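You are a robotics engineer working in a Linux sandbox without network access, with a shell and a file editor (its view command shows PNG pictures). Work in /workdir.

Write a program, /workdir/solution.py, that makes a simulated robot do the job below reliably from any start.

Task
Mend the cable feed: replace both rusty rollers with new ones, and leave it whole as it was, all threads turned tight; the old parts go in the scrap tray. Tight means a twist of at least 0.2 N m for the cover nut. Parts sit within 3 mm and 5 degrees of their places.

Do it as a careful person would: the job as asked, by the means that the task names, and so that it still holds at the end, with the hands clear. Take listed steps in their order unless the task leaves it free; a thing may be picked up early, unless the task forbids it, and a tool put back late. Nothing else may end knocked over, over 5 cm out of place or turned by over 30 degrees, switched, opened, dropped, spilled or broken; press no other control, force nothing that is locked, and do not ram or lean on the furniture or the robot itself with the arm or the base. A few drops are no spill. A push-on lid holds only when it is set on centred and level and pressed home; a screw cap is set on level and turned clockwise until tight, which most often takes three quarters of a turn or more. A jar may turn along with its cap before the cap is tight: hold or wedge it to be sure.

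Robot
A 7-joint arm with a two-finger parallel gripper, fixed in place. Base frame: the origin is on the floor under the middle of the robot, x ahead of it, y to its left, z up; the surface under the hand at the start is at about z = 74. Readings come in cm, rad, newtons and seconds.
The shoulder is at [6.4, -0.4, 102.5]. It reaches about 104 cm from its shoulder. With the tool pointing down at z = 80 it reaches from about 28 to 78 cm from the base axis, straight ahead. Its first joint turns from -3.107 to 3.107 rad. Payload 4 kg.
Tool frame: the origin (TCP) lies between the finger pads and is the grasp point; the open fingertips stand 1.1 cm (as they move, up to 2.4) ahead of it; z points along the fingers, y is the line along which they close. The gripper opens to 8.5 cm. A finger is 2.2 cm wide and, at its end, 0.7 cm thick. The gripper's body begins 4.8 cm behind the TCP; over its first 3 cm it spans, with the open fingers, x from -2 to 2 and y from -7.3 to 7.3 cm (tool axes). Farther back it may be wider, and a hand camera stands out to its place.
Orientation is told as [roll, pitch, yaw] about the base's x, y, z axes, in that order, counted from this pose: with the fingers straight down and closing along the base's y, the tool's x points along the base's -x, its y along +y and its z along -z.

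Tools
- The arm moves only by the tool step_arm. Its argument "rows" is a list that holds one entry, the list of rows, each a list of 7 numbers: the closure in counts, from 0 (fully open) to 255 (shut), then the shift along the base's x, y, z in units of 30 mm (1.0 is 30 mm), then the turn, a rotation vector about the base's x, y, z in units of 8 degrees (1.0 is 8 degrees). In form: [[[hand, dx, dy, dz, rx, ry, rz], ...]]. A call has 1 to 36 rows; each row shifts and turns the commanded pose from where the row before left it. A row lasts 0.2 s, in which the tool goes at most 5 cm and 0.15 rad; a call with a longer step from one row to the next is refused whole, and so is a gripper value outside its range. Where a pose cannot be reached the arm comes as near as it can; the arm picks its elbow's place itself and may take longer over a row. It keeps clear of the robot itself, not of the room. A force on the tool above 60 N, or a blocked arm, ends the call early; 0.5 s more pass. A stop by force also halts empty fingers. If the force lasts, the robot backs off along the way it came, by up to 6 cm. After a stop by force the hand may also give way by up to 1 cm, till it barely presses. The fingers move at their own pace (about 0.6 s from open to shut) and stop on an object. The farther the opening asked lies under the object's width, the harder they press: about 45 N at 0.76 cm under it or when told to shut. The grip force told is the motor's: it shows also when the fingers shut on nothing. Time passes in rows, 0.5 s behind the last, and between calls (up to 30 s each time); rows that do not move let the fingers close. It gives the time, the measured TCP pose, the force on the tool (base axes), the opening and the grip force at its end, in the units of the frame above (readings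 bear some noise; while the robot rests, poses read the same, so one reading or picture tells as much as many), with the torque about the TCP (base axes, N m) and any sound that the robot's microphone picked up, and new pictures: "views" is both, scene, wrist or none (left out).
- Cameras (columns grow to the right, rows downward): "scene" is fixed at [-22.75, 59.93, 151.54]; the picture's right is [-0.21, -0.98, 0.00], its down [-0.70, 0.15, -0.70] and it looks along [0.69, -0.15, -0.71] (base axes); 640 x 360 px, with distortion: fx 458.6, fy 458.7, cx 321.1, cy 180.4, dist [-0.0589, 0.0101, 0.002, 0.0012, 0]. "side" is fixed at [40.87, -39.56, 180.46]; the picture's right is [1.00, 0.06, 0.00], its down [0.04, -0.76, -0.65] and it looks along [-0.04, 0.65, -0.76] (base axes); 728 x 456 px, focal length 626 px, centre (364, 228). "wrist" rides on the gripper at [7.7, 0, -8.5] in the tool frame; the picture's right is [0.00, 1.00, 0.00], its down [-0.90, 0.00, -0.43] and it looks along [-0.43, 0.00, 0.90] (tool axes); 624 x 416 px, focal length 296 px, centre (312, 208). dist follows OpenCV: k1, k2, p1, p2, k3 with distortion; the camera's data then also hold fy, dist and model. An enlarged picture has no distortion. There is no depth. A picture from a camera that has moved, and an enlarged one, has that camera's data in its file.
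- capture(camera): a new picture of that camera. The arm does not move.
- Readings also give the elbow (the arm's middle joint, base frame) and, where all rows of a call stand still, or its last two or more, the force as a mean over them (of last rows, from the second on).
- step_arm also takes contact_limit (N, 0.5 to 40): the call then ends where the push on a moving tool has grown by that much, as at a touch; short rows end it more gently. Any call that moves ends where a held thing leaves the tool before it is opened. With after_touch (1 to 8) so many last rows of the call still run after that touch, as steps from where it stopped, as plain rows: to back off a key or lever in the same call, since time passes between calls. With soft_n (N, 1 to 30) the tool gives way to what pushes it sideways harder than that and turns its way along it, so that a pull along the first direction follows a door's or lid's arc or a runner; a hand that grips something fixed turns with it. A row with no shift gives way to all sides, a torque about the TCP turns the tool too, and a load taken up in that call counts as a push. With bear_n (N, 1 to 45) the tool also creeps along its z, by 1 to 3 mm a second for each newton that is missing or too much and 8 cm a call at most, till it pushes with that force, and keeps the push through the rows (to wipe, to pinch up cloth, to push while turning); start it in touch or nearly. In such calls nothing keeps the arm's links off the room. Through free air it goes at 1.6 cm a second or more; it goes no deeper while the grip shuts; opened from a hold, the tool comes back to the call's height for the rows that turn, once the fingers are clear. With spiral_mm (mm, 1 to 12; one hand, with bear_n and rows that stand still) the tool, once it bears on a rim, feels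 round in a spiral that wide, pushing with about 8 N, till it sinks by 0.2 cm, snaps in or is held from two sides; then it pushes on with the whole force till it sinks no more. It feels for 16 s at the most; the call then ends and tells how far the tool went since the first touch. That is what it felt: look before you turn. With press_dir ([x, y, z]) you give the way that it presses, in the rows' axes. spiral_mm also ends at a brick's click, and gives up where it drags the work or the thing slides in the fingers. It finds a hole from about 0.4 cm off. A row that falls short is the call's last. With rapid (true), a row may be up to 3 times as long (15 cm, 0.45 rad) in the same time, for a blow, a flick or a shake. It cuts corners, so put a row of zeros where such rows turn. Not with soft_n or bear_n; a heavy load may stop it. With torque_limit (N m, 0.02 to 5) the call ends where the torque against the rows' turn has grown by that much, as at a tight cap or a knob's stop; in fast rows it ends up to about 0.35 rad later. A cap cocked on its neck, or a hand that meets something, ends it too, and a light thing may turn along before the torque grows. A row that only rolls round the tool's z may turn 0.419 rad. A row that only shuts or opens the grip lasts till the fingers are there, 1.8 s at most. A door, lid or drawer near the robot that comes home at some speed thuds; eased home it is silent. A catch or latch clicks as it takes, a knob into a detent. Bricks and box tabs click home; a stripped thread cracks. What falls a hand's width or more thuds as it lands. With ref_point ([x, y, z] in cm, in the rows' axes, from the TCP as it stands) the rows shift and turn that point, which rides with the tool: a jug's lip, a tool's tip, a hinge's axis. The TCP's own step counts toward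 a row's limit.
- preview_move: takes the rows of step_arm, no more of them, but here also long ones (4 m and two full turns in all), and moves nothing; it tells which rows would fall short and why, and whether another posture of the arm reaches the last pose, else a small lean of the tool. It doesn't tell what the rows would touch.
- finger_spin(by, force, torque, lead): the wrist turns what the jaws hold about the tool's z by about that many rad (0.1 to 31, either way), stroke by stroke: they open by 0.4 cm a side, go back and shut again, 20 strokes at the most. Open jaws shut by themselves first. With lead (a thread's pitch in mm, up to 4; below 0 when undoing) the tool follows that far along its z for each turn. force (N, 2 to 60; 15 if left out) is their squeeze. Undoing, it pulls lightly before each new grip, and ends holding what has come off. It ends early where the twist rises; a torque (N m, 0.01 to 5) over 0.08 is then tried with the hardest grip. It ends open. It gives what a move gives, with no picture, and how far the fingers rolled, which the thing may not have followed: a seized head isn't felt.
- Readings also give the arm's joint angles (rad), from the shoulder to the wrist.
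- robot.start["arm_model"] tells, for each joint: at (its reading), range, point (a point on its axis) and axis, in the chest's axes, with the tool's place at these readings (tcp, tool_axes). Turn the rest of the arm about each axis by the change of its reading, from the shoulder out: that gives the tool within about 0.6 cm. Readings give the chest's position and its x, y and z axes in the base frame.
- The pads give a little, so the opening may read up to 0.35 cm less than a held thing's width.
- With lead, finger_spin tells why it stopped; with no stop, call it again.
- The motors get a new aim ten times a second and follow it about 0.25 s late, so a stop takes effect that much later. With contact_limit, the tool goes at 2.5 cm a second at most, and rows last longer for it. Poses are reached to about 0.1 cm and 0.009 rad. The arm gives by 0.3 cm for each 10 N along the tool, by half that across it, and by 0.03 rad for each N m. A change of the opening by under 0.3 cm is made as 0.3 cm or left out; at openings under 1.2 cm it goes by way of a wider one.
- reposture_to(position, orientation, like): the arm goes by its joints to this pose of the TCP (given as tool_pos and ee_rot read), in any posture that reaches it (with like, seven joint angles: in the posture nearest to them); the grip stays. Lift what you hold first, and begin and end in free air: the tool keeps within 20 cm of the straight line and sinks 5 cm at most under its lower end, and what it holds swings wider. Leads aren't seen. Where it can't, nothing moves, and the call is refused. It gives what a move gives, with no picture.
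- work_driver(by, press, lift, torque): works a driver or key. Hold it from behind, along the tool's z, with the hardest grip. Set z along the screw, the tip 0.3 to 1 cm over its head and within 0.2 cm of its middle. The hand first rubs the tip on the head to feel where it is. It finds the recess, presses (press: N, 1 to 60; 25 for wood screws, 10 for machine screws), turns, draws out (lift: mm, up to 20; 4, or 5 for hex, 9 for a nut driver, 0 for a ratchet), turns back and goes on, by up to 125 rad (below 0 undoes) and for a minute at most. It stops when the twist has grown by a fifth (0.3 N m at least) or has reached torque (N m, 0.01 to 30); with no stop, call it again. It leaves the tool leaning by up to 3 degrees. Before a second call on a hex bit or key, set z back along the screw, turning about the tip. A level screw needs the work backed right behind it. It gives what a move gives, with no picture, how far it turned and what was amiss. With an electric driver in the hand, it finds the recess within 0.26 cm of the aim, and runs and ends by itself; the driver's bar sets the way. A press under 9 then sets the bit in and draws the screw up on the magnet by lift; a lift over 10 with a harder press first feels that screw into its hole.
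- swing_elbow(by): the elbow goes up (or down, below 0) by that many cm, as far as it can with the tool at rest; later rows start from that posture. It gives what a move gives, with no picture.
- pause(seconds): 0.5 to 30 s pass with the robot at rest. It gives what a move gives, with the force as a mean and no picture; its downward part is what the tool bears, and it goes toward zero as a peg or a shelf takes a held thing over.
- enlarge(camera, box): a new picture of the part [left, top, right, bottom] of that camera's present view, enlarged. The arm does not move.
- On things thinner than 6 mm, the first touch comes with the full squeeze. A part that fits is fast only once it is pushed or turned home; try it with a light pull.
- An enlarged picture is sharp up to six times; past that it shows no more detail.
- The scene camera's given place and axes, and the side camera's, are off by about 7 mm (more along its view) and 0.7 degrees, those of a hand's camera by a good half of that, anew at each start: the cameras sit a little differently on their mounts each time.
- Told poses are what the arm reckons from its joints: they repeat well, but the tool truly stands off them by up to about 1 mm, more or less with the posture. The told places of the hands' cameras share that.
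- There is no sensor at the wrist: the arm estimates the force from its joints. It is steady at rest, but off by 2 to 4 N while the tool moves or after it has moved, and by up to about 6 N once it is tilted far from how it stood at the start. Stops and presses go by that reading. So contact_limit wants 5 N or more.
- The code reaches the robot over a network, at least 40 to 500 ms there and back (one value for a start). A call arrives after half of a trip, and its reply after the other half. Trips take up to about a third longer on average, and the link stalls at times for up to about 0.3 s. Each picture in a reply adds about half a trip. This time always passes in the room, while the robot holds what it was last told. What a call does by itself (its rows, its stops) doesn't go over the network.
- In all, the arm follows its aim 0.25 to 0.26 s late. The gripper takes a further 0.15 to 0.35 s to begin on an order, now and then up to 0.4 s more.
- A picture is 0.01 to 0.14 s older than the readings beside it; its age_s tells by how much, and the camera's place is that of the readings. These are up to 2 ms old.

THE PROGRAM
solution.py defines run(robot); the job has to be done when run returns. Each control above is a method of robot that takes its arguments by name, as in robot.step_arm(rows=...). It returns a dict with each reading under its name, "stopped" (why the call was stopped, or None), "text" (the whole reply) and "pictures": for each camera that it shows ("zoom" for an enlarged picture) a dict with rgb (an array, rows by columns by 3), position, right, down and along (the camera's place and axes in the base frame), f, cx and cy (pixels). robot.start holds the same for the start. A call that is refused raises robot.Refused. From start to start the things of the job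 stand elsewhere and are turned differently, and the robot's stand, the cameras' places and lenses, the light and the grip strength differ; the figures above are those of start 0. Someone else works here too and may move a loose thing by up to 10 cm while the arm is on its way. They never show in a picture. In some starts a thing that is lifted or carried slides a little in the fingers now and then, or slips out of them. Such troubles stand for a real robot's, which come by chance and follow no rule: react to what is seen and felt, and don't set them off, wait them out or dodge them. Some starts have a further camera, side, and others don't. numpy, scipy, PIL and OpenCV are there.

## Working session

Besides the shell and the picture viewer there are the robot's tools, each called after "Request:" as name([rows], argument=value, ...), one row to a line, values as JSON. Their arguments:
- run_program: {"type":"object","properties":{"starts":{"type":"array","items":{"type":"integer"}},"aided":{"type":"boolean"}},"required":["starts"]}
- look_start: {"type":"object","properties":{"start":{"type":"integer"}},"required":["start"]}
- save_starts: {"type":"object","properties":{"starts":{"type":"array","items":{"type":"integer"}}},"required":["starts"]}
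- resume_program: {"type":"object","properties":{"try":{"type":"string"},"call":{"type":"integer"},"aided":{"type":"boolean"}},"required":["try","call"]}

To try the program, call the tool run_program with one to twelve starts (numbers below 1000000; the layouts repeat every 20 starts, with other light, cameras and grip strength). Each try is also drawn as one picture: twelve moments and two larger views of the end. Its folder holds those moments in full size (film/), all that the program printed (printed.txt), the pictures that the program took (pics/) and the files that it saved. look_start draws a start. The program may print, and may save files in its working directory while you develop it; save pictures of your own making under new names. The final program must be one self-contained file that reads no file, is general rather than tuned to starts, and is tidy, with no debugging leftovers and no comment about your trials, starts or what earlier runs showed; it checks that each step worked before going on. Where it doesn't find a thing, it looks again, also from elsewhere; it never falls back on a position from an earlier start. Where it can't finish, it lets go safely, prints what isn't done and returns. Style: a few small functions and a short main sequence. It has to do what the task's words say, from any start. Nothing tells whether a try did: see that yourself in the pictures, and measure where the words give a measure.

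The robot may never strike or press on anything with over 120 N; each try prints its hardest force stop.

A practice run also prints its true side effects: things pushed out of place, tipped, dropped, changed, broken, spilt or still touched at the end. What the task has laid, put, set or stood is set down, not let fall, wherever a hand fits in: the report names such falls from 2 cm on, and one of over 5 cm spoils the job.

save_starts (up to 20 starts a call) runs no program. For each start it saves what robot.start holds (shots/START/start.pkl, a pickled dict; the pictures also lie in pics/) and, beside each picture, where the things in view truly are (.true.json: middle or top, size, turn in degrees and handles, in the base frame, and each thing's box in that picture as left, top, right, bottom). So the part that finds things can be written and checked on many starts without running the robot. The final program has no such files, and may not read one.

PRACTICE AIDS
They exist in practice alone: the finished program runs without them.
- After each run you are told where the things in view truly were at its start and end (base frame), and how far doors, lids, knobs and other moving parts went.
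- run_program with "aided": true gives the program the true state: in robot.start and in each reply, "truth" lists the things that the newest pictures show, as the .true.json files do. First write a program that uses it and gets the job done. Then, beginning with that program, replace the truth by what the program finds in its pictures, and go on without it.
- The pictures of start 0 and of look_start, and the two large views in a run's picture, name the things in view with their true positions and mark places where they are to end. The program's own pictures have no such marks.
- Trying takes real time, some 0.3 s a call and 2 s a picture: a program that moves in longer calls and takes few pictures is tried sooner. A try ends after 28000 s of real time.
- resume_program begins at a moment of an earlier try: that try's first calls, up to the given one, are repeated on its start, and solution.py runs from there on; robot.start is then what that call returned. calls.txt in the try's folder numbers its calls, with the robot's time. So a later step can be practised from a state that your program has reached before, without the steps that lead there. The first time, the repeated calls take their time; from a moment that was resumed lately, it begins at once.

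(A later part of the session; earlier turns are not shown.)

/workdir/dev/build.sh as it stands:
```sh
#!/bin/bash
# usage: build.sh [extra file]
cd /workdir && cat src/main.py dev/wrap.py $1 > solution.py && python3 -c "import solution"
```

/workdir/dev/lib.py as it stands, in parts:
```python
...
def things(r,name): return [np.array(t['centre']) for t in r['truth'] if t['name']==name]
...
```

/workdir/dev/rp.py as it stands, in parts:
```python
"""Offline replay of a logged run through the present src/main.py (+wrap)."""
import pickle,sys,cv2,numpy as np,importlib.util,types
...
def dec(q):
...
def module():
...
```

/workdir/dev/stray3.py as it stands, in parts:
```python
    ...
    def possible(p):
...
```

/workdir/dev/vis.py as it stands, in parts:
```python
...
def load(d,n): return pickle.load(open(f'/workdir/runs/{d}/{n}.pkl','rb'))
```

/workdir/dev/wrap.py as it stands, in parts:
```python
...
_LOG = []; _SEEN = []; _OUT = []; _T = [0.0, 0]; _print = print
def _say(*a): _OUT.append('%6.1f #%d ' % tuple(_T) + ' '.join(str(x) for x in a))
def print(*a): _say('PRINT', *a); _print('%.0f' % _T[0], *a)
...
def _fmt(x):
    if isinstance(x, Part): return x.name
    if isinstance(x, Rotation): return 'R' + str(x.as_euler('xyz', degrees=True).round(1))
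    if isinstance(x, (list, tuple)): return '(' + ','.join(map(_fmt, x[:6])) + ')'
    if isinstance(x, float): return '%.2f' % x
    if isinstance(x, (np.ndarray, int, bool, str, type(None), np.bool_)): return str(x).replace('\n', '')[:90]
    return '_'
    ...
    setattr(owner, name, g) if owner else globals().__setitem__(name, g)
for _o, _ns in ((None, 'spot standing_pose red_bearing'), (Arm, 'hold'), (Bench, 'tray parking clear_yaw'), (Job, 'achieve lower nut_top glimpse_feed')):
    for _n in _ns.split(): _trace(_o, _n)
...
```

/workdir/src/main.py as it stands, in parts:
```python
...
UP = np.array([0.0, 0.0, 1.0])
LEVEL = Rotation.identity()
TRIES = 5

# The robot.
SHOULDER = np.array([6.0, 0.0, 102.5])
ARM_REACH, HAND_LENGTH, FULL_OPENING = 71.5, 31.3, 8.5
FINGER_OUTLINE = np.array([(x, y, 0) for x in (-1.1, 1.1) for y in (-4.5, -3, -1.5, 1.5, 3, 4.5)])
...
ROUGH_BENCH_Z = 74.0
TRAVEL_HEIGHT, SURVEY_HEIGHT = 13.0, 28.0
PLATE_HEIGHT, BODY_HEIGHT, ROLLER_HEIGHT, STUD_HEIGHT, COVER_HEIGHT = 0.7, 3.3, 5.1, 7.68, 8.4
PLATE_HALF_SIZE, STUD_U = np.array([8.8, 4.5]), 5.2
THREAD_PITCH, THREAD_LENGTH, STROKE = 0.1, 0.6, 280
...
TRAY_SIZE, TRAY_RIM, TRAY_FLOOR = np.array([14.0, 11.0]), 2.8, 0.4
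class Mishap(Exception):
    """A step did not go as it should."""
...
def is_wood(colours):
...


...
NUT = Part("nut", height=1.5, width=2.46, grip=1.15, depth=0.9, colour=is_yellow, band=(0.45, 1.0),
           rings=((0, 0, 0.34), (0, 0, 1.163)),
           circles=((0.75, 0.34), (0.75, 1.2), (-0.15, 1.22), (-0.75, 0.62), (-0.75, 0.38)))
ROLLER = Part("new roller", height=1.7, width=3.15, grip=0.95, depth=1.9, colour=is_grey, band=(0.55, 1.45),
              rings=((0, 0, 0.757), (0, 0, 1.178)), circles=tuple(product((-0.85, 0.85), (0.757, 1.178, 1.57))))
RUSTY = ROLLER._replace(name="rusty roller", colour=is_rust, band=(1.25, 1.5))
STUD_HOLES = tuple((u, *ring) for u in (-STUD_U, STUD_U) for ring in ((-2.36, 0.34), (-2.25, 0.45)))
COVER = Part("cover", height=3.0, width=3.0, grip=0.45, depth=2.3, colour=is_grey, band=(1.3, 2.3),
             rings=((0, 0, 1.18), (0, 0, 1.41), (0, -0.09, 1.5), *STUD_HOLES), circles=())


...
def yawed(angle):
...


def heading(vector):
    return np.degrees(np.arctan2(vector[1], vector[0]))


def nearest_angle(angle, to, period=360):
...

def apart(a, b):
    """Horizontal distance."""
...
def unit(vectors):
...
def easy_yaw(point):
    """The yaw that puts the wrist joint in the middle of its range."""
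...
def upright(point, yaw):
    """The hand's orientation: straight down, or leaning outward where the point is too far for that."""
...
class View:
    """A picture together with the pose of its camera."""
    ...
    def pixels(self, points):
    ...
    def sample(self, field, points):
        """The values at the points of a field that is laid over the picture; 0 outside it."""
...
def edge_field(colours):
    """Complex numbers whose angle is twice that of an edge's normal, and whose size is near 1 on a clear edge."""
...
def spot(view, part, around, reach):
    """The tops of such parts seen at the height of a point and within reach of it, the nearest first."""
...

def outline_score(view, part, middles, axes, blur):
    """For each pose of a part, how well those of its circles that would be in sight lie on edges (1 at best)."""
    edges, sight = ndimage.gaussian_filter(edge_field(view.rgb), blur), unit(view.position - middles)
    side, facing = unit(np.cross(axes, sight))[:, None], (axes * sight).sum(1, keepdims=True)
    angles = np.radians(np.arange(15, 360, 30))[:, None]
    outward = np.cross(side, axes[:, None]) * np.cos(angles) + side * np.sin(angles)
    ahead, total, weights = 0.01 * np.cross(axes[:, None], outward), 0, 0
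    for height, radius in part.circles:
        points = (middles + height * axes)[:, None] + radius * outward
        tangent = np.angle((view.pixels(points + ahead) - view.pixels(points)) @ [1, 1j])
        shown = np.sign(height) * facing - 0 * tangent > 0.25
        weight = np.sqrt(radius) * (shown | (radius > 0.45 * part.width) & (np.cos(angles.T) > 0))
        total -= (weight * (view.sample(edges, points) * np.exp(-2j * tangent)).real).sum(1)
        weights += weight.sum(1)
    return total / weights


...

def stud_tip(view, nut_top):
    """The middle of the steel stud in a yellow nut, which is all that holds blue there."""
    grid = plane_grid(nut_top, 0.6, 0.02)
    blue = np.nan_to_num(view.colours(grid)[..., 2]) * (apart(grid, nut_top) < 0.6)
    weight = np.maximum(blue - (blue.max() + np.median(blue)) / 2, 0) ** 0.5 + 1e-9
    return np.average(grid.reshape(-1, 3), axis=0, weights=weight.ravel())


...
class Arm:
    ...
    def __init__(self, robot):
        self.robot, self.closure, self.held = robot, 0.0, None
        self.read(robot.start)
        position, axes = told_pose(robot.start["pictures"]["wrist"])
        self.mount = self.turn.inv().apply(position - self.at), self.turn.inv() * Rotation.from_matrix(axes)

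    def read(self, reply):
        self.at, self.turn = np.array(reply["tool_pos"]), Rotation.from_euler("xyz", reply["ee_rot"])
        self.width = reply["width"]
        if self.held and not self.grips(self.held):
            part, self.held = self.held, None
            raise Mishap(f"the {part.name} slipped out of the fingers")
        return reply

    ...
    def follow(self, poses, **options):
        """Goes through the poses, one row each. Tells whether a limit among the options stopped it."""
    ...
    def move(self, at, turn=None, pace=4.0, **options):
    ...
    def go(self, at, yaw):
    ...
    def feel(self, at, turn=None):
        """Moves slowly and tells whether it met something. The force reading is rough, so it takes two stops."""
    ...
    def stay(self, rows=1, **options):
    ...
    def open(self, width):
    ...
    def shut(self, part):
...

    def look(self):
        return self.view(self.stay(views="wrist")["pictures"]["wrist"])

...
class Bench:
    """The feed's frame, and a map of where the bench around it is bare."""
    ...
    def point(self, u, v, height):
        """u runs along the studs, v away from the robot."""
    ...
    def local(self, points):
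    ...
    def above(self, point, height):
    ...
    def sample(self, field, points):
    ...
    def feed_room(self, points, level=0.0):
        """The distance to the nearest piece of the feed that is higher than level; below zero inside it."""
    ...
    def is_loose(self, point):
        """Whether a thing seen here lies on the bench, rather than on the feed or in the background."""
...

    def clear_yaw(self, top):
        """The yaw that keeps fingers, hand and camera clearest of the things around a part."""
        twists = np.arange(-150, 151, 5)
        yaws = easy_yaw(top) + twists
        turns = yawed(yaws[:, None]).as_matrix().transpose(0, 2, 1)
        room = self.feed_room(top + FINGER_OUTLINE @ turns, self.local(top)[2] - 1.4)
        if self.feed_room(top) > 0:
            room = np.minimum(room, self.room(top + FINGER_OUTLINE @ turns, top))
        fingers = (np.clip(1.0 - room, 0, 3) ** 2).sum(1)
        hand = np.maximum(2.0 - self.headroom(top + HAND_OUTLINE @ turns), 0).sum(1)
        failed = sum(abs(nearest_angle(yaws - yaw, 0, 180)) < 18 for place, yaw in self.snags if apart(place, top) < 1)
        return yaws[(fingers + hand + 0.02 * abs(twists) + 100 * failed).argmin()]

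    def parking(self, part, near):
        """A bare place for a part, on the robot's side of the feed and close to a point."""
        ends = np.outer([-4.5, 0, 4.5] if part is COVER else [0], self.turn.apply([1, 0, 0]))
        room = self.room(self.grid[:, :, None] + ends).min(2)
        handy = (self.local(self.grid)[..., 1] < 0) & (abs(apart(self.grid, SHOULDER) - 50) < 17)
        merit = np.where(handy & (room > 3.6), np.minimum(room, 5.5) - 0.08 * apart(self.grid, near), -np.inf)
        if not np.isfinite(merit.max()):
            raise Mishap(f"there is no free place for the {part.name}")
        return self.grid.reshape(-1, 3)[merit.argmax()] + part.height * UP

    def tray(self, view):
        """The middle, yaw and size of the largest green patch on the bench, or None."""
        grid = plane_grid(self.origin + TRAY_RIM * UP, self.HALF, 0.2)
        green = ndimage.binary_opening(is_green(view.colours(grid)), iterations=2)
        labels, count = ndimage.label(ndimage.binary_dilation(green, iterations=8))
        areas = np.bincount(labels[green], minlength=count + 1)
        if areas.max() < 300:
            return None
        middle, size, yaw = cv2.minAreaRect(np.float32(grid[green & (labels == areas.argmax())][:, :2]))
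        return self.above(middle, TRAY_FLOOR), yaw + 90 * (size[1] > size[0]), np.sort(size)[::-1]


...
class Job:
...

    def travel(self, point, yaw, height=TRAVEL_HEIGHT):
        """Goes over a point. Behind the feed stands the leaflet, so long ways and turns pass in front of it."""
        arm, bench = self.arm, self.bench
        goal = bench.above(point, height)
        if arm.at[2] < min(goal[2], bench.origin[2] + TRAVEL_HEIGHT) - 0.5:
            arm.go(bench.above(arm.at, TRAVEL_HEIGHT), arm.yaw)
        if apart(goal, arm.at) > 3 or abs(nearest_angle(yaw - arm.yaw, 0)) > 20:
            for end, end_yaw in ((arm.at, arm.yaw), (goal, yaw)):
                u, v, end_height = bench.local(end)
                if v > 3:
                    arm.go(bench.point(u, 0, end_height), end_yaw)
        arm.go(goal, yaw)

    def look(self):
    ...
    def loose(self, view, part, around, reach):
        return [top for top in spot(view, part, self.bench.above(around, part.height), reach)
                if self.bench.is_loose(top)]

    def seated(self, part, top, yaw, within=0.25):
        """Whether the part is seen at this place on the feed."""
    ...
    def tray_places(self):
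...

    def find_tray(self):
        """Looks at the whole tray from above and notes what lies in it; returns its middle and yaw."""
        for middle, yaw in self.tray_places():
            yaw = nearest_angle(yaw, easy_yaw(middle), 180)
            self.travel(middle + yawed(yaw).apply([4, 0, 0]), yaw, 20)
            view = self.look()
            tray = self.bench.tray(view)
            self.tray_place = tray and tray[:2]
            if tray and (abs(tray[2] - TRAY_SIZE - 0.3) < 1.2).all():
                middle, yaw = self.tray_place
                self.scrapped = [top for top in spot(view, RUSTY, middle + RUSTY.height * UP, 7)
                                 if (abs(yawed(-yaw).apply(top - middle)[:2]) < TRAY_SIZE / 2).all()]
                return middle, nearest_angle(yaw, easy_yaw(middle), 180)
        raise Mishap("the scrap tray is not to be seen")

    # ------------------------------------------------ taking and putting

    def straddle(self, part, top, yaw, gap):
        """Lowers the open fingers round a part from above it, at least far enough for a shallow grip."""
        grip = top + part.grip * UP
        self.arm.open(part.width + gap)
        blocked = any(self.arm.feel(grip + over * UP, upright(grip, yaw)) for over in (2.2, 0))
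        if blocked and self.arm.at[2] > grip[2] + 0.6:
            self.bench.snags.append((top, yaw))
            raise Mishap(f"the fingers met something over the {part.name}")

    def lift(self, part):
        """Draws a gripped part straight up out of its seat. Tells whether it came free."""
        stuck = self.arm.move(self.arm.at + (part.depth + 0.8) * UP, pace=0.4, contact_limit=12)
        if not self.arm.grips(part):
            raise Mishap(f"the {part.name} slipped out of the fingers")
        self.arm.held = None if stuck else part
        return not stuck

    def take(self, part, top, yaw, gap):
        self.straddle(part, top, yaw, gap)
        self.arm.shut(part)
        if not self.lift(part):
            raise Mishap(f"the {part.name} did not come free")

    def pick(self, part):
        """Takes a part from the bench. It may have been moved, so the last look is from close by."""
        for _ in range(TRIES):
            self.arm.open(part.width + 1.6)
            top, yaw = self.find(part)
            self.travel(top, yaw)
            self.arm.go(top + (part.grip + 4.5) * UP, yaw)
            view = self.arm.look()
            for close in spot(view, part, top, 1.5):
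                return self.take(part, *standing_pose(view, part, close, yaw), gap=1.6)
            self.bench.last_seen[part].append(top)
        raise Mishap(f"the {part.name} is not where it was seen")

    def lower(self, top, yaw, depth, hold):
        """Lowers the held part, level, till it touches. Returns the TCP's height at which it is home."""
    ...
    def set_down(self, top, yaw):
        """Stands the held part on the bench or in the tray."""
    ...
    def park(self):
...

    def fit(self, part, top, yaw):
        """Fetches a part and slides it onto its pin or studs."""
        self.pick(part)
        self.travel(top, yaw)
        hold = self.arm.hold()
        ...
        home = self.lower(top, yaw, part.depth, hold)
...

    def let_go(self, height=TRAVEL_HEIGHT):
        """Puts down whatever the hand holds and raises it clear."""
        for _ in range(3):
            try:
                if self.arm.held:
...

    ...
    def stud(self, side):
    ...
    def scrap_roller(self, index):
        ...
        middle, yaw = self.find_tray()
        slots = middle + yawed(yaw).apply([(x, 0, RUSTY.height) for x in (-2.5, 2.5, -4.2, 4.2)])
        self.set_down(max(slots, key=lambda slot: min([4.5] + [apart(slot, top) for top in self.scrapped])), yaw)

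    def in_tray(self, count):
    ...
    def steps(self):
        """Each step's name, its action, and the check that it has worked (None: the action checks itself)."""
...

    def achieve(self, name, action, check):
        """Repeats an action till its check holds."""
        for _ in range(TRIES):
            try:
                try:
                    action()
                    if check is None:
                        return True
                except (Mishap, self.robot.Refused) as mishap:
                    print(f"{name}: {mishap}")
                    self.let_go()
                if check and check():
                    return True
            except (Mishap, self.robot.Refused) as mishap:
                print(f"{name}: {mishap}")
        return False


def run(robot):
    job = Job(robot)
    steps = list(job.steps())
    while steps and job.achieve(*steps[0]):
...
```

```bash
cd /workdir && python3 - <<'E'
s=open('src/main.py').read()
def rep(a,b,n=1):
    global s
    assert s.count(a)==n,(a,s.count(a))
    s=s.replace(a,b)
def between(a,b,new):
    global s
    i=s.index(a); j=s.index(b,i)
    s=s[:i]+new+s[j:]

rep('''TRIES = 5
''','''TRIES = 6
''')
rep('''TRAVEL_HEIGHT, SURVEY_HEIGHT = 13.0, 28.0
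''','''CARRY_HEIGHT, TRAVEL_HEIGHT, SURVEY_HEIGHT = 7.5, 13.0, 28.0
''')
rep('''rings=((0, 0, 1.18), (0, 0, 1.41), (0, -0.09, 1.5), *STUD_HOLES), circles=())''',
    '''rings=((0, 0, 1.18), (0, 0, 1.41), (0, -0.09, 1.5), *STUD_HOLES),
             circles=((1.5, 1.18), (1.45, 1.5), (-0.75, 1.5)))''')
rep('''def heading(vector):''','''def pitched(angle):
    """Leans the hand about the line along which it closes; the camera rises with the angle."""
    return Rotation.from_euler("y", angle, degrees=True)


def heading(vector):''')

between('def outline_score(','def stud_tip(','''def outline(part, middles, axes, eye):
    """Yields the edges that a part shows in each of its poses, as points, their directions and their weights."""
    sight, angles = unit(eye - middles), np.radians(np.arange(15, 360, 30))[:, None]
    side, facing = unit(np.cross(axes, sight)), (axes * sight).sum(2)
    outward = np.cross(side, axes) * np.cos(angles) + side * np.sin(angles)
    rims = [height for height, radius in part.circles if radius > 0.45 * part.width]
    for height, radius in part.circles:
        shown = (np.sign(height) * facing > 0.25) | (radius > 0.45 * part.width) & (np.cos(angles.T) > 0)
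        yield middles + height * axes + radius * outward, np.cross(axes, outward), np.sqrt(radius) * shown
    for flank in (-part.width / 2, part.width / 2):
        points = middles + flank * side + np.linspace(*rims, 5)[1:-1, None] * axes
        yield points, axes, np.full(3, 0.8 * np.ptp(rims)) * (1 - facing ** 2)


def outline_score(view, part, poses, blur):
    """For each pose, how much of the part's outline lies on edges: above 0.25 for a true match."""
    edges, total, weights = ndimage.gaussian_filter(edge_field(view.rgb), blur), 0, 0
    for points, directions, weight in outline(part, poses[:, None, :3], poses[:, None, 3:], view.position):
        tangent = np.angle((view.pixels(points + 0.01 * directions) - view.pixels(points)) @ [1, 1j])
        match = -(view.sample(edges, points) * np.exp(-2j * tangent)).real
        total, weights = total + (weight * (match - 0.3)).sum(1), weights + weight.sum(1)
    return total / np.sqrt(30 * weights)


def lying_pose(views, part, low, high, possible):
    """The middle, axis and score of a part that lies anyhow in a box, by a random search among possible poses."""
    random = np.random.default_rng(0)
    middles = random.uniform(low, high, (2_000_000, 3))
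    masks = [cv2.blur(np.float32(part.colour(view.rgb) & ~is_wood(view.rgb)), (15, 15)) for view in views]
    middles = middles[np.median([view.sample(mask, middles) for view, mask in zip(views, masks)], axis=0) > 0.4]
    poses = np.c_[middles, random.normal(size=middles.shape)]
    for spread, keep in zip(np.geomspace(0.25, 0.02, 10), np.geomspace(3000, 30, 10).astype(int)):
        poses[:, 3:] = unit(poses[:, 3:])
        poses = poses[possible(poses[:, :3], poses[:, 3:])][:60_000]
        if not len(poses):
            return None, None, 0
        scores = np.mean([outline_score(view, part, poses, 0.8 + 7 * spread) for view in views], axis=0)
        best = poses[np.argsort(-scores)[:keep]]
        poses = np.concatenate([best] + [random.normal(best, spread) for _ in range(5)])
    return best[0, :3], best[0, 3:], scores.max()


''')

rep('''        self.robot, self.closure, self.held = robot, 0.0, None
''','''        self.robot, self.closure, self.held, self.fallen = robot, 0.0, None, None
''')
rep('''            part, self.held = self.held, None
            raise Mishap(f"the {part.name} slipped out of the fingers")
''','''            self.fallen, self.held = (self.held, self.at), None
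            raise Mishap(f"the {self.fallen[0].name} slipped out of the fingers")
''')

between('    def clear_yaw(self, top):','    def clear_yaw(self, top):','''    def could_rest(self, part, others, middles, axes):
        """Whether a part could lie in these poses: on the bench or over the feed, and clear of the other things."""
        reach = abs(axes[:, 2]) * part.height + apart(axes, 0) * part.width
        foot = self.local(middles)[:, 2] - reach / 2
        free = [np.linalg.norm(middles - other, axis=1) > 0.55 * part.width for other in others]
        return np.all([np.where(self.feed_room(middles) > 0, abs(foot) < 0.5, foot > 0.3), *free], axis=0)

    def carry_height(self, point, yaw):
        """A held part goes no higher than the feed calls for, so that a fall does it little harm."""
        room = self.feed_room(point + yawed(yaw).apply(FINGER_OUTLINE), BODY_HEIGHT).min()
        return np.clip(TRAVEL_HEIGHT - 1.5 * (room - 1.8), CARRY_HEIGHT, TRAVEL_HEIGHT)

''')
between('    def parking(self, part, near):','    def tray(self, view):','''    def parking(self, part, near, leaning=False):
        """A bare place on the robot's side of the feed, close to a point. A leaning hand needs more space."""
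        ends = np.outer([-4.5, 0, 4.5] if part is COVER else [0], self.turn.apply([1, 0, 0]))
        room, reach = self.room(self.grid[:, :, None] + ends).min(2), apart(self.grid, SHOULDER)
        handy = (self.local(self.grid)[..., 1] < 0) & (room > 3.6) & (33 < reach) & (reach < 67)
        if leaning:
            handy &= (50 < reach) & (reach < 62) & (self.feed_room(self.grid, BODY_HEIGHT) > 13)
        if not handy.any():
            raise Mishap(f"there is no free place for the {part.name}")
        merit = np.minimum(room, 5.5) - 0.08 * apart(self.grid, near)
        return self.grid[handy][merit[handy].argmax()] + part.height * UP

''')
rep('''        """The middle, yaw and size of the largest green patch on the bench, or None."""''',
    '''        """The middle of the largest green patch on the bench, the yaw of its short side and its size, or None."""''')
rep("yaw + 90 * (size[1] > size[0])","yaw + 90 * (size[0] > size[1])")

between('    def travel(self, point, yaw','    def look(self):\n        view = self.arm.look()','''    def hop(self, point, yaw, height):
        """Goes straight to a height over a point; with a part in the hand, at the height for carrying it."""
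        arm, bench = self.arm, self.bench
        if not arm.held:
            return arm.go(bench.above(point, height), yaw)
        yaw = nearest_angle(yaw, easy_yaw(point))
        count = int(max(apart(point, arm.at) / 2.2, abs(yaw - arm.yaw) / 7.5)) + 1
        path = [(bench.above(at, bench.carry_height(at, angle)), angle)
                for at, angle in zip(np.linspace(arm.at, point, count + 1), np.linspace(arm.yaw, yaw, count + 1))]
        if abs(path[0][0][2] - arm.at[2]) > 0.5:
            arm.go(*path[0])
        arm.follow((at, upright(at, angle)) for at, angle in path[1:])

    def travel(self, point, yaw, height=TRAVEL_HEIGHT):
        """Goes over a point. Behind the feed stands the leaflet, so long ways and turns pass in front of it."""
        arm, bench = self.arm, self.bench
        if not arm.held and bench.local(arm.at)[2] < TRAVEL_HEIGHT - 0.5:
            self.hop(arm.at, arm.yaw, TRAVEL_HEIGHT)
        if apart(point, arm.at) > 3 or abs(nearest_angle(yaw - arm.yaw, 0)) > 20:
            for end, end_yaw in ((arm.at, arm.yaw), (bench.above(point, height), yaw)):
                u, v, end_height = bench.local(end)
                if v > 3:
                    self.hop(bench.point(u, 0, 0), end_yaw, end_height)
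        self.hop(point, yaw, height)

''')
rep('''                if self.bench.is_loose(top)]
''','''                if self.bench.is_loose(top) and all(apart(top, scrap) > 2 for scrap in self.scrapped)]
''')
between('    def find_tray(self):','    # ------------------------------------------------ taking','''    def find_tray(self):
        """Looks at the whole tray from above and notes what lies in it; returns its middle and yaw."""
        for middle, yaw in self.tray_places():
            yaw = nearest_angle(yaw, easy_yaw(middle), 180)
            self.travel(middle + yawed(yaw).apply([3, 0, 0]), yaw)
            view = self.look()
            tray = self.bench.tray(view)
            self.tray_place = tray and tray[:2]
            if tray and (abs(tray[2] - TRAY_SIZE - 0.3) < 1.2).all():
                middle, yaw = self.tray_place
                if not self.arm.held:
                    self.scrapped = [top for top in spot(view, RUSTY, middle + RUSTY.height * UP, 7)
                                     if (abs(yawed(-yaw).apply(top - middle)[1::-1]) < TRAY_SIZE / 2).all()]
                return middle, nearest_angle(yaw, self.arm.yaw, 180)
        raise Mishap("the scrap tray is not to be seen")

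    def seats(self, part):
        """Where the tops of such parts sit on the feed."""
        if part in (ROLLER, RUSTY):
            return [*self.pins, 3 * self.bench.point(0, 0, ROLLER_HEIGHT) - sum(self.pins)]
        return [self.stud(side) + 0.3 * UP for side in (-1, 1)] if part is NUT else [self.bench.point(0, 0, COVER_HEIGHT)]

    def find_fallen(self, part, place):
        """Looks round a place from three sides, then again from close by; returns the part's middle and axis."""
        bench, others = self.bench, [top - part.height / 2 * UP for top in self.seats(part) + self.scrapped]
        others += [top - kind.height / 2 * UP for kind, tops in bench.last_seen.items() for top in tops]
        for reach, height, least in ((12, 16, 0.17), (1.5, TRAVEL_HEIGHT, 0.24)):
            views = []
            for twist in (-110, 0, 110):
                self.travel(place, easy_yaw(place) + twist, height)
                views.append(self.look())
            box = bench.above(place - reach, 0.6), bench.above(place + reach, COVER_HEIGHT + 1)
            place, axis, score = lying_pose(views, part, *box, partial(bench.could_rest, part, others))
            if score < least:
                return None
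        return place, axis

''')
between('    def straddle(self','    def pick(self','''    def straddle(self, part, top, yaw, gap, pitch=0):
        """Lowers the open fingers round a part from above it, at least far enough for a shallow grip."""
        grip = top + part.grip * UP
        self.arm.open(part.width + gap)
        blocked = any(self.arm.feel(grip + over * UP, upright(grip, yaw) * pitched(pitch)) for over in (2.2, 0))
        if blocked and self.arm.at[2] > grip[2] + 0.6:
            self.bench.snags.append((top, yaw))
            raise Mishap(f"the fingers met something over the {part.name}")

    def lift(self, part):
        """Draws a gripped part straight up out of its seat. Tells whether it came free."""
        self.arm.held = part
        if self.arm.move(self.arm.at + (part.depth + 0.8) * UP, pace=0.4, contact_limit=12):
            self.arm.held = None
        return self.arm.held is part

    def take(self, part, top, yaw, gap, pitch=0):
        self.straddle(part, top, yaw, gap, pitch)
        self.arm.shut(part)
        if not self.lift(part):
            raise Mishap(f"the {part.name} did not come free")

''')
between('    def fit(self','    def fit(self','''    def tip(self, part, middle, axis):
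        """Takes a part across its axis and puts it down with the hand leaning, up to 75 degrees nearer to upright."""
        arm, bench, top = self.arm, self.bench, middle + part.height / 2 * UP
        tilt, twist = np.degrees(np.arccos(axis[2])), nearest_angle(heading(-axis) - easy_yaw(top), 0)
        yaw = easy_yaw(top) + np.clip(twist, -150, 150) if 25 < tilt < 155 else bench.clear_yaw(top)
        pitch = -15 if tilt > 75 and bench.feed_room(top, BODY_HEIGHT) > 11 else 0
        self.travel(top, yaw)
        self.take(part, top, yaw, 1.6, pitch)
        place = bench.above(bench.parking(part, top, leaning=True), part.width / 2)
        self.travel(place, easy_yaw(place))
        hold = pitched(-pitch).apply((middle - top) - part.grip * UP), pitched(-min(tilt, 60))
        self.lower(place, easy_yaw(place), 0.6, hold)
        arm.open(part.width + 1.0)
        return place

    def stand_up(self, part, place):
        """Stands a fallen part upright on the bench. Tells whether it was found near the place."""
        for _ in range(TRIES):
            found = self.find_fallen(part, place)
            if not found:
                return False
            middle, axis = found
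            if part in (ROLLER, RUSTY):
                axis = axis * np.sign(axis @ (UP - 0.5 * yawed(easy_yaw(middle)).apply([1, 0, 0])))
            top = middle + part.height / 2 * UP
            if axis[2] < 0.9:
                place = self.tip(part, middle, axis)
                self.arm.fallen = part, place
            elif self.bench.is_loose(top) and self.bench.local(top)[2] < part.height + 0.3:
                self.bench.last_seen[part].append(self.bench.above(top, part.height))
                return True
            else:
                self.travel(top, self.bench.clear_yaw(top))
                self.take(part, top, self.arm.yaw, gap=1.6)
                self.park()
                return True
        raise Mishap(f"the {part.name} does not stand upright")

    def recover(self):
        """After a slip the part is either back in its seat or lies somewhere, most likely close by."""
        part, place = self.arm.fallen
        if not any(apart(top, place) < 1 and self.seated(part, top, self.arm.yaw, 0.6) for top in self.seats(part)):
            elsewhere = [self.bench.point(u, -6, 0) for u in (0, -20, 20)]
            if not any(self.stand_up(part, around) for around in (place, *elsewhere)):
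                print(f"The fallen {part.name} is not to be seen.")
        self.arm.fallen = None

''')
rep('''        """Puts down whatever the hand holds and raises it clear."""
        for _ in range(3):
''','''        """Puts down whatever the hand holds and raises it clear."""
        for _ in range(TRIES):
''')
rep('''        slots = middle + yawed(yaw).apply([(x, 0, RUSTY.height) for x in (-2.5, 2.5, -4.2, 4.2)])
        self.set_down(max(slots, key=lambda slot: min([4.5] + [apart(slot, top) for top in self.scrapped])), yaw)
''','''        slots = middle + yawed(yaw).apply([(x, y, RUSTY.height) for y in (0, -2.5, 2.5) for x in (-2.5, 2.5)])
        self.set_down(max(slots, key=lambda slot: min([4.5] + [apart(slot, top) for top in self.scrapped])), yaw)
''')
between('    def achieve(self','\n\ndef run(robot)','''    def achieve(self, name, action, check):
        """Repeats an action till its check holds, and puts things in order between the attempts."""
        for attempt in range(TRIES + 2):
            try:
                if attempt:
                    self.let_go()
                    if self.arm.fallen:
                        self.recover()
                    if check and check():
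                        return True
                action()
                if not check or check():
                    return True
            except (Mishap, self.robot.Refused) as mishap:
                print(f"{name}: {mishap}")
        return False
''')
open('src/main.py','w').write(s)
E
wc -l src/main.py; cd dev; cat > stray2.py <<'E'
import sys,time
from rp import *
from functools import partial
S=module(); UP=S.UP
np.set_printoptions(precision=1,suppress=True)
D=pickle.load(open('/workdir/tmp/strays.pkl','rb'))
P={'nut':S.NUT,'new roller':S.ROLLER,'rusty roller':S.RUSTY,'cover':S.COVER}
for k in eval(sys.argv[1]):
    d=D[k]; part=P[d['name']]
    views=[S.View(dec({'pictures':{'z':w['pic']}})['pictures']['z'],w['pos'],w['axes']) for w in d['views']]
    b=S.Bench(d['studs']); good=b.point(0,2.17,4.25)
    isgood=np.linalg.norm(good-d['to'])<0.5
    ig=[np.array(t['centre']) for w in d['views'] for t in w['truth'] if t['name'] not in('leaflet','scrap tray') and np.linalg.norm(t['centre']-d['to'])>0.6 and not(t['name']=='feed cover' and d['name']=='nut')]+[good]
    t=time.time(); m,a,s=S.lying_pose(views,part,b.above(d['fr']-12,0.6),b.above(d['fr']+12,9.4),partial(b.could_rest,part,ig))
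    if m is None: print(k,d['name'],d['local'],'none'); continue
    print(k,d['name'],d['local'],d['tilt'],'GOOD' if isgood else '','| d %.1f'%S.apart(d['fr'],d['to']),'found',b.local(m),'err %.2f tilt %.0f score %.2f t %.1f'%(np.linalg.norm(m-d['to']),np.degrees(np.arccos(a[2])),s,time.time()-t),flush=True)
E
export OMP_NUM_THREADS=1; (python3 stray2.py 'range(0,30)' > ../tmp/a.txt & python3 stray2.py 'range(30,59)' > ../tmp/b.txt; wait); cat ../tmp/a.txt ../tmp/b.txt | awk '{e=$(NF-6); s=$(NF-2); if (e>0.3 || s<0.4 || /nut/ || /cover/) print}'
```

```text
995 src/main.py
0 nut [14.6  2.4  0.8] 180  | d 4.7 found [14.6  2.4  0.8] err 0.02 tilt 177 score 0.51 t 8.3
1 nut [-16.1  -0.1   0.8] 0  | d 6.6 found [-16.1  -0.1   0.8] err 0.05 tilt 3 score 0.53 t 6.4
2 nut [-25.6 -16.2 -72.9] 48  | d 27.4 found [-18.3  -2.5   1.5] err 75.97 tilt 20 score -0.02 t 3.5
3 new roller [-0.   2.1  4.3] 0 GOOD | d 4.7 found [-0.4  2.6  2.6] err 1.80 tilt 10 score 0.23 t 14.9
4 new roller [  66.  -194.8  -72.3] 90  | d 204.1 found [-2.4 -1.4  2.7] err 218.42 tilt 20 score 0.20 t 15.1
7 cover [8.5 6.5 1.6] 180  | d 6.5 found [ 9.6 -9.4  1.9] err 15.89 tilt 14 score 0.30 t 9.4
10 cover [ 5.6 -8.5  2.1] 122  | d 7.4 found [-0.7  2.6  2.7] err 12.77 tilt 12 score 0.44 t 10.9
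11 nut [-15.1 -11.    1. ] 48  | d 11.1 found [-15.1 -11.1   1.2] err 0.20 tilt 47 score 0.44 t 6.5
12 nut [3.4 0.2 6.9] 0  | d 0.6 found [3.4 0.2 6.9] err 0.06 tilt 4 score 0.54 t 7.3
13 nut [ 4.1 -9.   0.7] 180  | d 13.8 found [ 4.  -9.   0.8] err 0.12 tilt 175 score 0.20 t 6.3
14 nut [ 5.6 -7.9  0.7] 0  | d 4.2 found [ 5.5 -8.   0.8] err 0.19 tilt 5 score 0.52 t 6.6
15 nut [-0.   0.1  8.6] 12  | d 2.6 found [-0.2  0.1  8.6] err 0.17 tilt 18 score 0.57 t 6.6
16 new roller [0.1 2.2 4.2] 0 GOOD | d 2.3 found [0.1 2.3 2.5] err 1.70 tilt 169 score 0.26 t 15.0
19 new roller [-0.7 -6.3  1.6] 90  | d 2.2 found [-0.9 -6.3  1.8] err 0.25 tilt 89 score 0.24 t 9.8
21 new roller [-1.5 -6.1  1.6] 90  | d 4.0 found [-1.6 -6.1  1.6] err 0.12 tilt 92 score 0.28 t 15.6
23 cover [-12.3   4.3   2. ] 122  | d 4.3 found [-7.5  3.1  2.3] err 4.91 tilt 164 score 0.05 t 7.7
24 nut [-7.4 -7.4  1.4] 90  | d 7.1 found [-7.4 -7.3  1.3] err 0.12 tilt 88 score 0.25 t 4.9
30 new roller [-2.1 -6.2  1.7] 90  | d 5.0 found [-2.  -6.2  1.6] err 0.17 tilt 94 score 0.39 t 15.3
31 cover [ -0.7 -12.7   2.1] 122  | d 10.1 found [0.2 2.4 2.6] err 15.15 tilt 3 score 0.43 t 10.0
32 nut [-17.3  -1.3   0.7] 180  | d 5.2 found [-17.4  -1.4   0.8] err 0.11 tilt 177 score 0.55 t 4.9
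33 nut [  5.9 -10.9   0.7] 180  | d 1.4 found [  5.9 -10.9   0.7] err 0.05 tilt 176 score 0.53 t 6.7
34 nut [ 6.2 -8.8  0.7] 180  | d 1.3 found [ 6.2 -8.8  0.8] err 0.13 tilt 175 score 0.54 t 5.7
35 nut [  5.8 -16.4   0.7] 180  | d 12.3 found [  5.7 -16.3   1. ] err 0.30 tilt 177 score 0.54 t 5.1
36 nut [10.4  2.7  1. ] 48  | d 7.3 found [10.3  2.6  1.2] err 0.31 tilt 48 score 0.37 t 6.4
38 new roller [0.1 2.2 4.2] 0 GOOD | d 4.5 found [0.6 2.6 2.7] err 1.65 tilt 171 score 0.25 t 16.7
40 new roller [-149.8 -198.   -72.4] 90  | d 245.0 found [-1.8 -1.2  2.5] err 257.39 tilt 173 score 0.20 t 15.0
44 cover [ -0.1 -11.6   1.5] 0  | d 7.7 found [ -0.1 -11.7   1.4] err 0.12 tilt 5 score 0.46 t 10.7
45 cover [-5.8 -9.2  3.2] 0  | d 0.4 found [-5.5 -9.1  2.4] err 0.86 tilt 20 score 0.38 t 9.0
46 cover [10.2 -9.9  2. ] 122  | d 5.6 found [ 4.9 -0.2  5.1] err 11.47 tilt 165 score 0.07 t 8.2
47 nut [-4.3 -1.4  7. ] 0  | d 0.1 found [-4.2 -1.5  6.9] err 0.13 tilt 8 score 0.52 t 7.3
48 nut [14.  -5.3  0.8] 180  | d 8.4 found [14.1 -5.3  0.7] err 0.11 tilt 175 score 0.52 t 5.9
49 nut [-5.5 -7.4  0.8] 180  | d 0.4 found [-5.4 -7.4  0.7] err 0.15 tilt 177 score 0.54 t 6.1
50 nut [-0.1 -0.3  9.2] 164  | d 1.4 found [-0.  -0.3  9.1] err 0.15 tilt 166 score 0.51 t 7.2
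51 nut [-14.5   0.3   1.1] 48  | d 0.6 found [-14.5   0.2   1.1] err 0.06 tilt 51 score 0.48 t 6.6
52 new roller [-0.   2.1  4.3] 0 GOOD | d 5.5 found [0.8 2.6 2.7] err 1.80 tilt 169 score 0.25 t 15.6
54 new roller [  0.9   1.9 -73.1] 180  | d 7.3 found [-1.9 -0.9  2.5] err 75.73 tilt 177 score 0.19 t 14.1
55 new roller [  2.3 -13.7   1.7] 90  | d 12.4 found [  2.4 -13.8   1.7] err 0.11 tilt 90 score 0.37 t 15.0
58 rusty roller [ -7.9  20.1 -72.3] 90  | d 24.5 found [-0.5 -0.4  3.1] err 78.46 tilt 74 score 0.17 t 12.5
```

```bash
cd /workdir && python3 - <<'E'
s=open('src/main.py').read()
def rep(a,b,n=1):
    global s
    assert s.count(a)==n,(a,s.count(a))
    s=s.replace(a,b)
def between(a,b,new):
    global s
    i=s.index(a); j=s.index(b,i)
    s=s[:i]+new+s[j:]
rep(''',
             circles=((1.5, 1.18), (1.45, 1.5), (-0.75, 1.5)))''',', circles=())')
between('    def could_rest(','    def carry_height(','''    def could_rest(self, part, others, middles, axes):
        """Whether a part could lie in these poses: on the bench or on the feed, and clear of the other things."""
        foot = self.local(middles)[:, 2] - (abs(axes[:, 2]) * part.height + apart(axes, 0) * part.width) / 2
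        ground = np.select([self.feed_room(middles, PLATE_HEIGHT) < 0, self.feed_room(middles) < 0],
                           [BODY_HEIGHT, PLATE_HEIGHT])
        free = [np.linalg.norm(middles - other, axis=1) > 0.55 * part.width for other in others]
        return np.all([foot > ground - 0.5, (ground > 0) | (foot < 0.6), *free], axis=0)

''')
between('    def seats(self, part):','    def find_fallen','''    def seats(self, part):
        """Where the tops of the nuts, or of the three rollers, sit on the feed."""
        if part is NUT:
            return [self.stud(side) + THREAD_LENGTH / 2 * UP for side in (-1, 1)]
        return [*self.pins, 3 * self.bench.point(0, 0, ROLLER_HEIGHT) - sum(self.pins)]

''')
between('    def recover(self):','    def fit(self','''    def recover(self):
        """After a slip, a small part is back in its seat or lies somewhere, most likely close by."""
        part, place = self.arm.fallen
        if part is not COVER and not any(apart(top, place) < 1 and self.seated(part, top, self.arm.yaw, 0.6)
                                         for top in self.seats(part)):
            elsewhere = [self.bench.point(u, -6, 0) for u in (0, -20, 20)]
            if not any(self.stand_up(part, around) for around in (place, *elsewhere)):
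                print(f"The fallen {part.name} is not to be seen.")
        self.arm.fallen = None

''')
open('src/main.py','w').write(s)
w=open('dev/wrap.py').read()
w=w.replace("'spot standing_pose red_bearing'","'spot standing_pose red_bearing lying_pose'").replace("'achieve lower nut_top glimpse_feed'","'achieve lower nut_top glimpse_feed tip stand_up'")
w=w.replace("    if isinstance(x, (list, tuple))","    if isinstance(x, list) and x and isinstance(x[0], View): return '_'\n    if isinstance(x, (list, tuple))")
open('dev/wrap.py','w').write(w)
E
cat > dev/drops2.py <<'E'

# ======== drop experiment with the program's own recovery
_NAMES = {'nut': 'cover nut', 'new roller': 'feed roller', 'rusty roller': 'rusty roller', 'cover': 'feed cover'}
def _truth(): return next(([t for t in q['truth'] if 'centre' in t] for n, k, q in _LOG[::-1] if q.get('pictures') and q.get('truth')), [])
def _state(job, part): return [(job.bench.local(np.array(t['centre'])).round(1), t['tilt']) for t in _truth() if t['name'] == _NAMES[part.name]]
def _drop(job, seat, rng, high):
    arm, b, part = job.arm, job.bench, job.arm.held
    a = np.radians(rng.uniform(170, 370)); d = b.turn.apply([np.cos(a), np.sin(a), 0])
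    at = seat + d * rng.uniform(2, 11)
    job.travel(at, b.yaw + rng.uniform(-60, 60))
    if high: arm.go(b.above(at, high), arm.yaw)
    v = d * rng.choice([-1, 1]) * rng.uniform(0, 1.5)
    arm.held = None; arm.closure = float(255 * (1 - (part.width + 0.8) / FULL_OPENING))
    arm.follow([(arm.at + v * k, arm.turn) for k in (1, 2)]); arm.stay(4); arm.fallen = part, arm.at
    _say('OUTCOME drop', part.name, b.local(arm.at).round(1))
_ff = Job.find_fallen
def _find_fallen(job, part, place):
    r = _ff(job, part, place)
    _say('OUTCOME  found', r and (job.bench.local(r[0]).round(1), round(np.degrees(np.arccos(r[1][2])))), 'truth', _state(job, part)); return r
Job.find_fallen = _find_fallen
def _series(job, part, seats, rng, n):
    for k in range(n):
        try: job.pick(part); _drop(job, seats[rng.integers(len(seats))], rng, rng.choice([0, 11]))
        except Mishap as m: _say('OUTCOME pick failed', m); job.let_go(); return
        for attempt in range(5):
            try: job.let_go(); job.recover(); break
            except (Mishap, job.robot.Refused) as m: _say('OUTCOME  mishap', m)
        job.look(); _say('OUTCOME  end', _state(job, part), 'seen', [job.bench.local(t).round(1) for t in job.bench.last_seen[part]])
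def _run(robot):
    job = Job(robot); steps = list(job.steps()); rng = np.random.default_rng(int(abs(robot.start['tool_pos'][0]) * 100))
    for s in steps[:4]: job.achieve(*s)
    _series(job, NUT, [job.stud(-1), job.stud(1)], rng, 4)
    for s in steps[4:8]: job.achieve(*s)
    _series(job, ROLLER, job.pins, rng, 4)
E
bash dev/build.sh dev/drops2.py
```

```text
(no output)
```

Request:
run_program(starts=[0,2,5,15], aided=true)

```text
start 0: the program ran to its end; ended at 1615 s after 618 calls; force stops 0; side effects: cf nut1 on the floor; picture: runs/017_start0/film.png
truly, at the start (base frame, cm): feed roller middle [39.5, 30.9, 74.8], turned 49.0 degrees; feed roller middle [28.5, 73.2, 74.8], turned -127.0 degrees; feed cover middle [38.5, 45.6, 80.9], turned -45.0 degrees; cover nut middle [34.9, 49.3, 80.9], turned -45.0 degrees; cover nut middle [42.2, 41.9, 80.9], turned -45.0 degrees; rusty roller middle [36.5, 46.2, 78.2], turned -45.0 degrees; rusty roller middle [39.1, 43.5, 78.2], turned -45.0 degrees; scrap top [54.6, 30.5, 74.4], turned -37.0 degrees; scrap tray middle [54.6, 30.5, 75.4], turned -37.0 degrees; leaflet middle [55.8, 55.7, 87.3], turned -45.0 degrees
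truly, at the end (base frame, cm): feed roller middle [40.0, 47.1, 78.2], turned -45.0 degrees; feed roller middle [35.8, 39.2, 74.8], turned 9.0 degrees; feed roller middle [9.7, 13.3, 5.4], turned 107.0 degrees; feed cover middle [30.3, 40.0, 75.5], turned -45.0 degrees; cover nut middle [7.4, 18.3, 5.3], turned 173.0 degrees; cover nut middle [-15.6, 0.0, 1.3], turned -26.0 degrees; rusty roller middle [53.2, 28.6, 75.2], turned 22.0 degrees; rusty roller middle [56.1, 32.6, 75.2], turned -96.0 degrees; scrap top [54.6, 30.5, 74.4], turned -37.0 degrees; scrap tray middle [54.6, 30.5, 75.4], turned -37.0 degrees; leaflet middle [55.8, 55.7, 87.3], turned -45.0 degrees
426 While letting go: something is in the way of the nut
565 The fallen nut is not to be seen.
681 The fallen nut is not to be seen.
883 The fallen nut is not to be seen.
984 The fallen nut is not to be seen.
1304 The fallen new roller is not to be seen.

start 2: the program ran to its end; ended at 1190 s after 537 calls; force stops 0; side effects: none; picture: runs/017_start2/film.png
truly, at the start (base frame, cm): feed roller middle [31.2, 34.9, 74.8], turned 72.0 degrees; feed roller middle [40.0, 36.8, 74.8], turned -128.0 degrees; feed cover middle [49.1, 27.9, 80.9], turned -45.0 degrees; cover nut middle [45.5, 31.6, 80.9], turned -45.0 degrees; cover nut middle [52.8, 24.3, 80.9], turned -45.0 degrees; rusty roller middle [47.1, 28.5, 78.2], turned -45.0 degrees; rusty roller middle [49.7, 25.9, 78.2], turned -45.0 degrees; scrap top [60.2, 12.7, 74.4], turned -44.0 degrees
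truly, at the end (base frame, cm): feed roller middle [50.7, 29.5, 78.2], turned -45.0 degrees; feed roller middle [43.6, 34.2, 75.6], turned 63.0 degrees; feed roller middle [40.0, 36.8, 74.8], turned -128.0 degrees; feed cover middle [47.1, 8.3, 75.5], turned -45.0 degrees; cover nut middle [35.7, 42.7, 74.7], turned 126.0 degrees; cover nut middle [41.1, 23.2, 74.7], turned 35.0 degrees; rusty roller middle [62.0, 14.6, 75.2], turned 15.0 degrees; rusty roller middle [49.7, 25.9, 78.2], turned -45.0 degrees; scrap top [60.2, 12.7, 74.4], turned -44.0 degrees; leaflet middle [64.2, 40.9, 87.3], turned -48.0 degrees; scrap tray middle [60.2, 12.7, 75.4], turned -44.0 degrees
869 scrap a rusty roller: the arm could not follow its path
882 scrap a rusty roller: the arm could not follow its path
895 scrap a rusty roller: the arm could not follow its path
909 scrap a rusty roller: the arm could not follow its path
922 scrap a rusty roller: the arm could not follow its path
935 scrap a rusty roller: the arm could not follow its path
949 scrap a rusty roller: the arm could not follow its path
962 scrap a rusty roller: the arm could not follow its path
1008 scrap a rusty roller: the arm could not follow its path
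1022 scrap a rusty roller: the arm could not follow its path
1035 scrap a rusty roller: the arm could not follow its path
1049 scrap a rusty roller: the arm could not follow its path
1062 scrap a rusty roller: the arm could not follow its path
1076 scrap a rusty roller: the arm could not follow its path
1089 scrap a rusty roller: the arm could not follow its path

start 5: the program ran to its end; ended at 1221 s after 510 calls; force stops 0; side effects: cf nut0 on the floor; picture: runs/017_start5/film.png
truly, at the start (base frame, cm): feed roller middle [51.1, 52.5, 74.8], turned 57.0 degrees; feed roller middle [37.5, 56.5, 74.8], turned 155.0 degrees; feed cover middle [56.2, 42.1, 80.9], turned -45.0 degrees; cover nut middle [52.5, 45.8, 80.9], turned -45.0 degrees; cover nut middle [59.9, 38.4, 80.9], turned -45.0 degrees; rusty roller middle [54.1, 42.6, 78.2], turned -45.0 degrees; rusty roller middle [56.8, 40.0, 78.2], turned -45.0 degrees; scrap top [67.4, 28.4, 74.4], turned -61.0 degrees
truly, at the end (base frame, cm): feed roller middle [57.7, 43.6, 78.2], turned -45.0 degrees; feed roller middle [51.1, 52.5, 74.8], turned 57.0 degrees; feed roller middle [42.4, 37.8, 74.8], turned -13.0 degrees; feed cover middle [49.5, 34.5, 75.5], turned -45.0 degrees; cover nut middle [31.1, 12.7, 1.0], turned 136.0 degrees; cover nut middle [64.0, 34.3, 77.5], turned -121.0 degrees; rusty roller middle [65.3, 27.3, 75.2], turned -2.0 degrees; rusty roller middle [69.7, 29.8, 75.2], turned -121.0 degrees; scrap top [67.4, 28.4, 74.4], turned -61.0 degrees; scrap tray middle [67.4, 28.4, 75.4], turned -61.0 degrees; leaflet middle [67.1, 58.7, 87.3], turned -47.0 degrees
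416 The fallen nut is not to be seen.
681 The fallen nut is not to be seen.

start 15: the program ran to its end; ended at 1746 s after 657 calls; force stops 0; side effects: cf nut1 on the floor; picture: runs/017_start15/film.png
truly, at the start (base frame, cm): feed roller middle [40.1, 33.0, 78.2], turned -45.0 degrees; feed roller middle [23.1, 34.2, 74.8], turned -94.0 degrees; feed roller middle [16.7, 49.1, 74.8], turned 108.0 degrees; feed cover middle [38.5, 31.5, 80.9], turned -45.0 degrees; cover nut middle [34.9, 35.1, 80.9], turned -45.0 degrees; cover nut middle [42.2, 27.8, 80.9], turned -45.0 degrees; rusty roller middle [36.5, 32.0, 78.2], turned -45.0 degrees; rusty roller middle [39.1, 29.4, 78.2], turned -45.0 degrees; scrap top [49.8, 16.0, 74.4], turned -65.0 degrees; leaflet middle [51.8, 46.4, 87.3], turned -44.0 degrees; scrap tray middle [49.8, 16.0, 75.4], turned -65.0 degrees
truly, at the end (base frame, cm): feed roller middle [40.1, 33.0, 78.2], turned -45.0 degrees; feed roller middle [23.1, 34.2, 74.8], turned -94.0 degrees; feed roller middle [16.5, 53.5, 74.8], turned -156.0 degrees; feed cover middle [36.1, 16.8, 75.5], turned -45.0 degrees; cover nut middle [24.9, 45.2, 74.7], turned -81.0 degrees; cover nut middle [32.6, 23.9, 0.7], turned 35.0 degrees; rusty roller middle [47.6, 15.1, 75.2], turned -7.0 degrees; rusty roller middle [52.2, 17.2, 75.2], turned -125.0 degrees; scrap top [49.8, 16.0, 74.4], turned -65.0 degrees; leaflet middle [51.8, 46.4, 87.3], turned -44.0 degrees
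```

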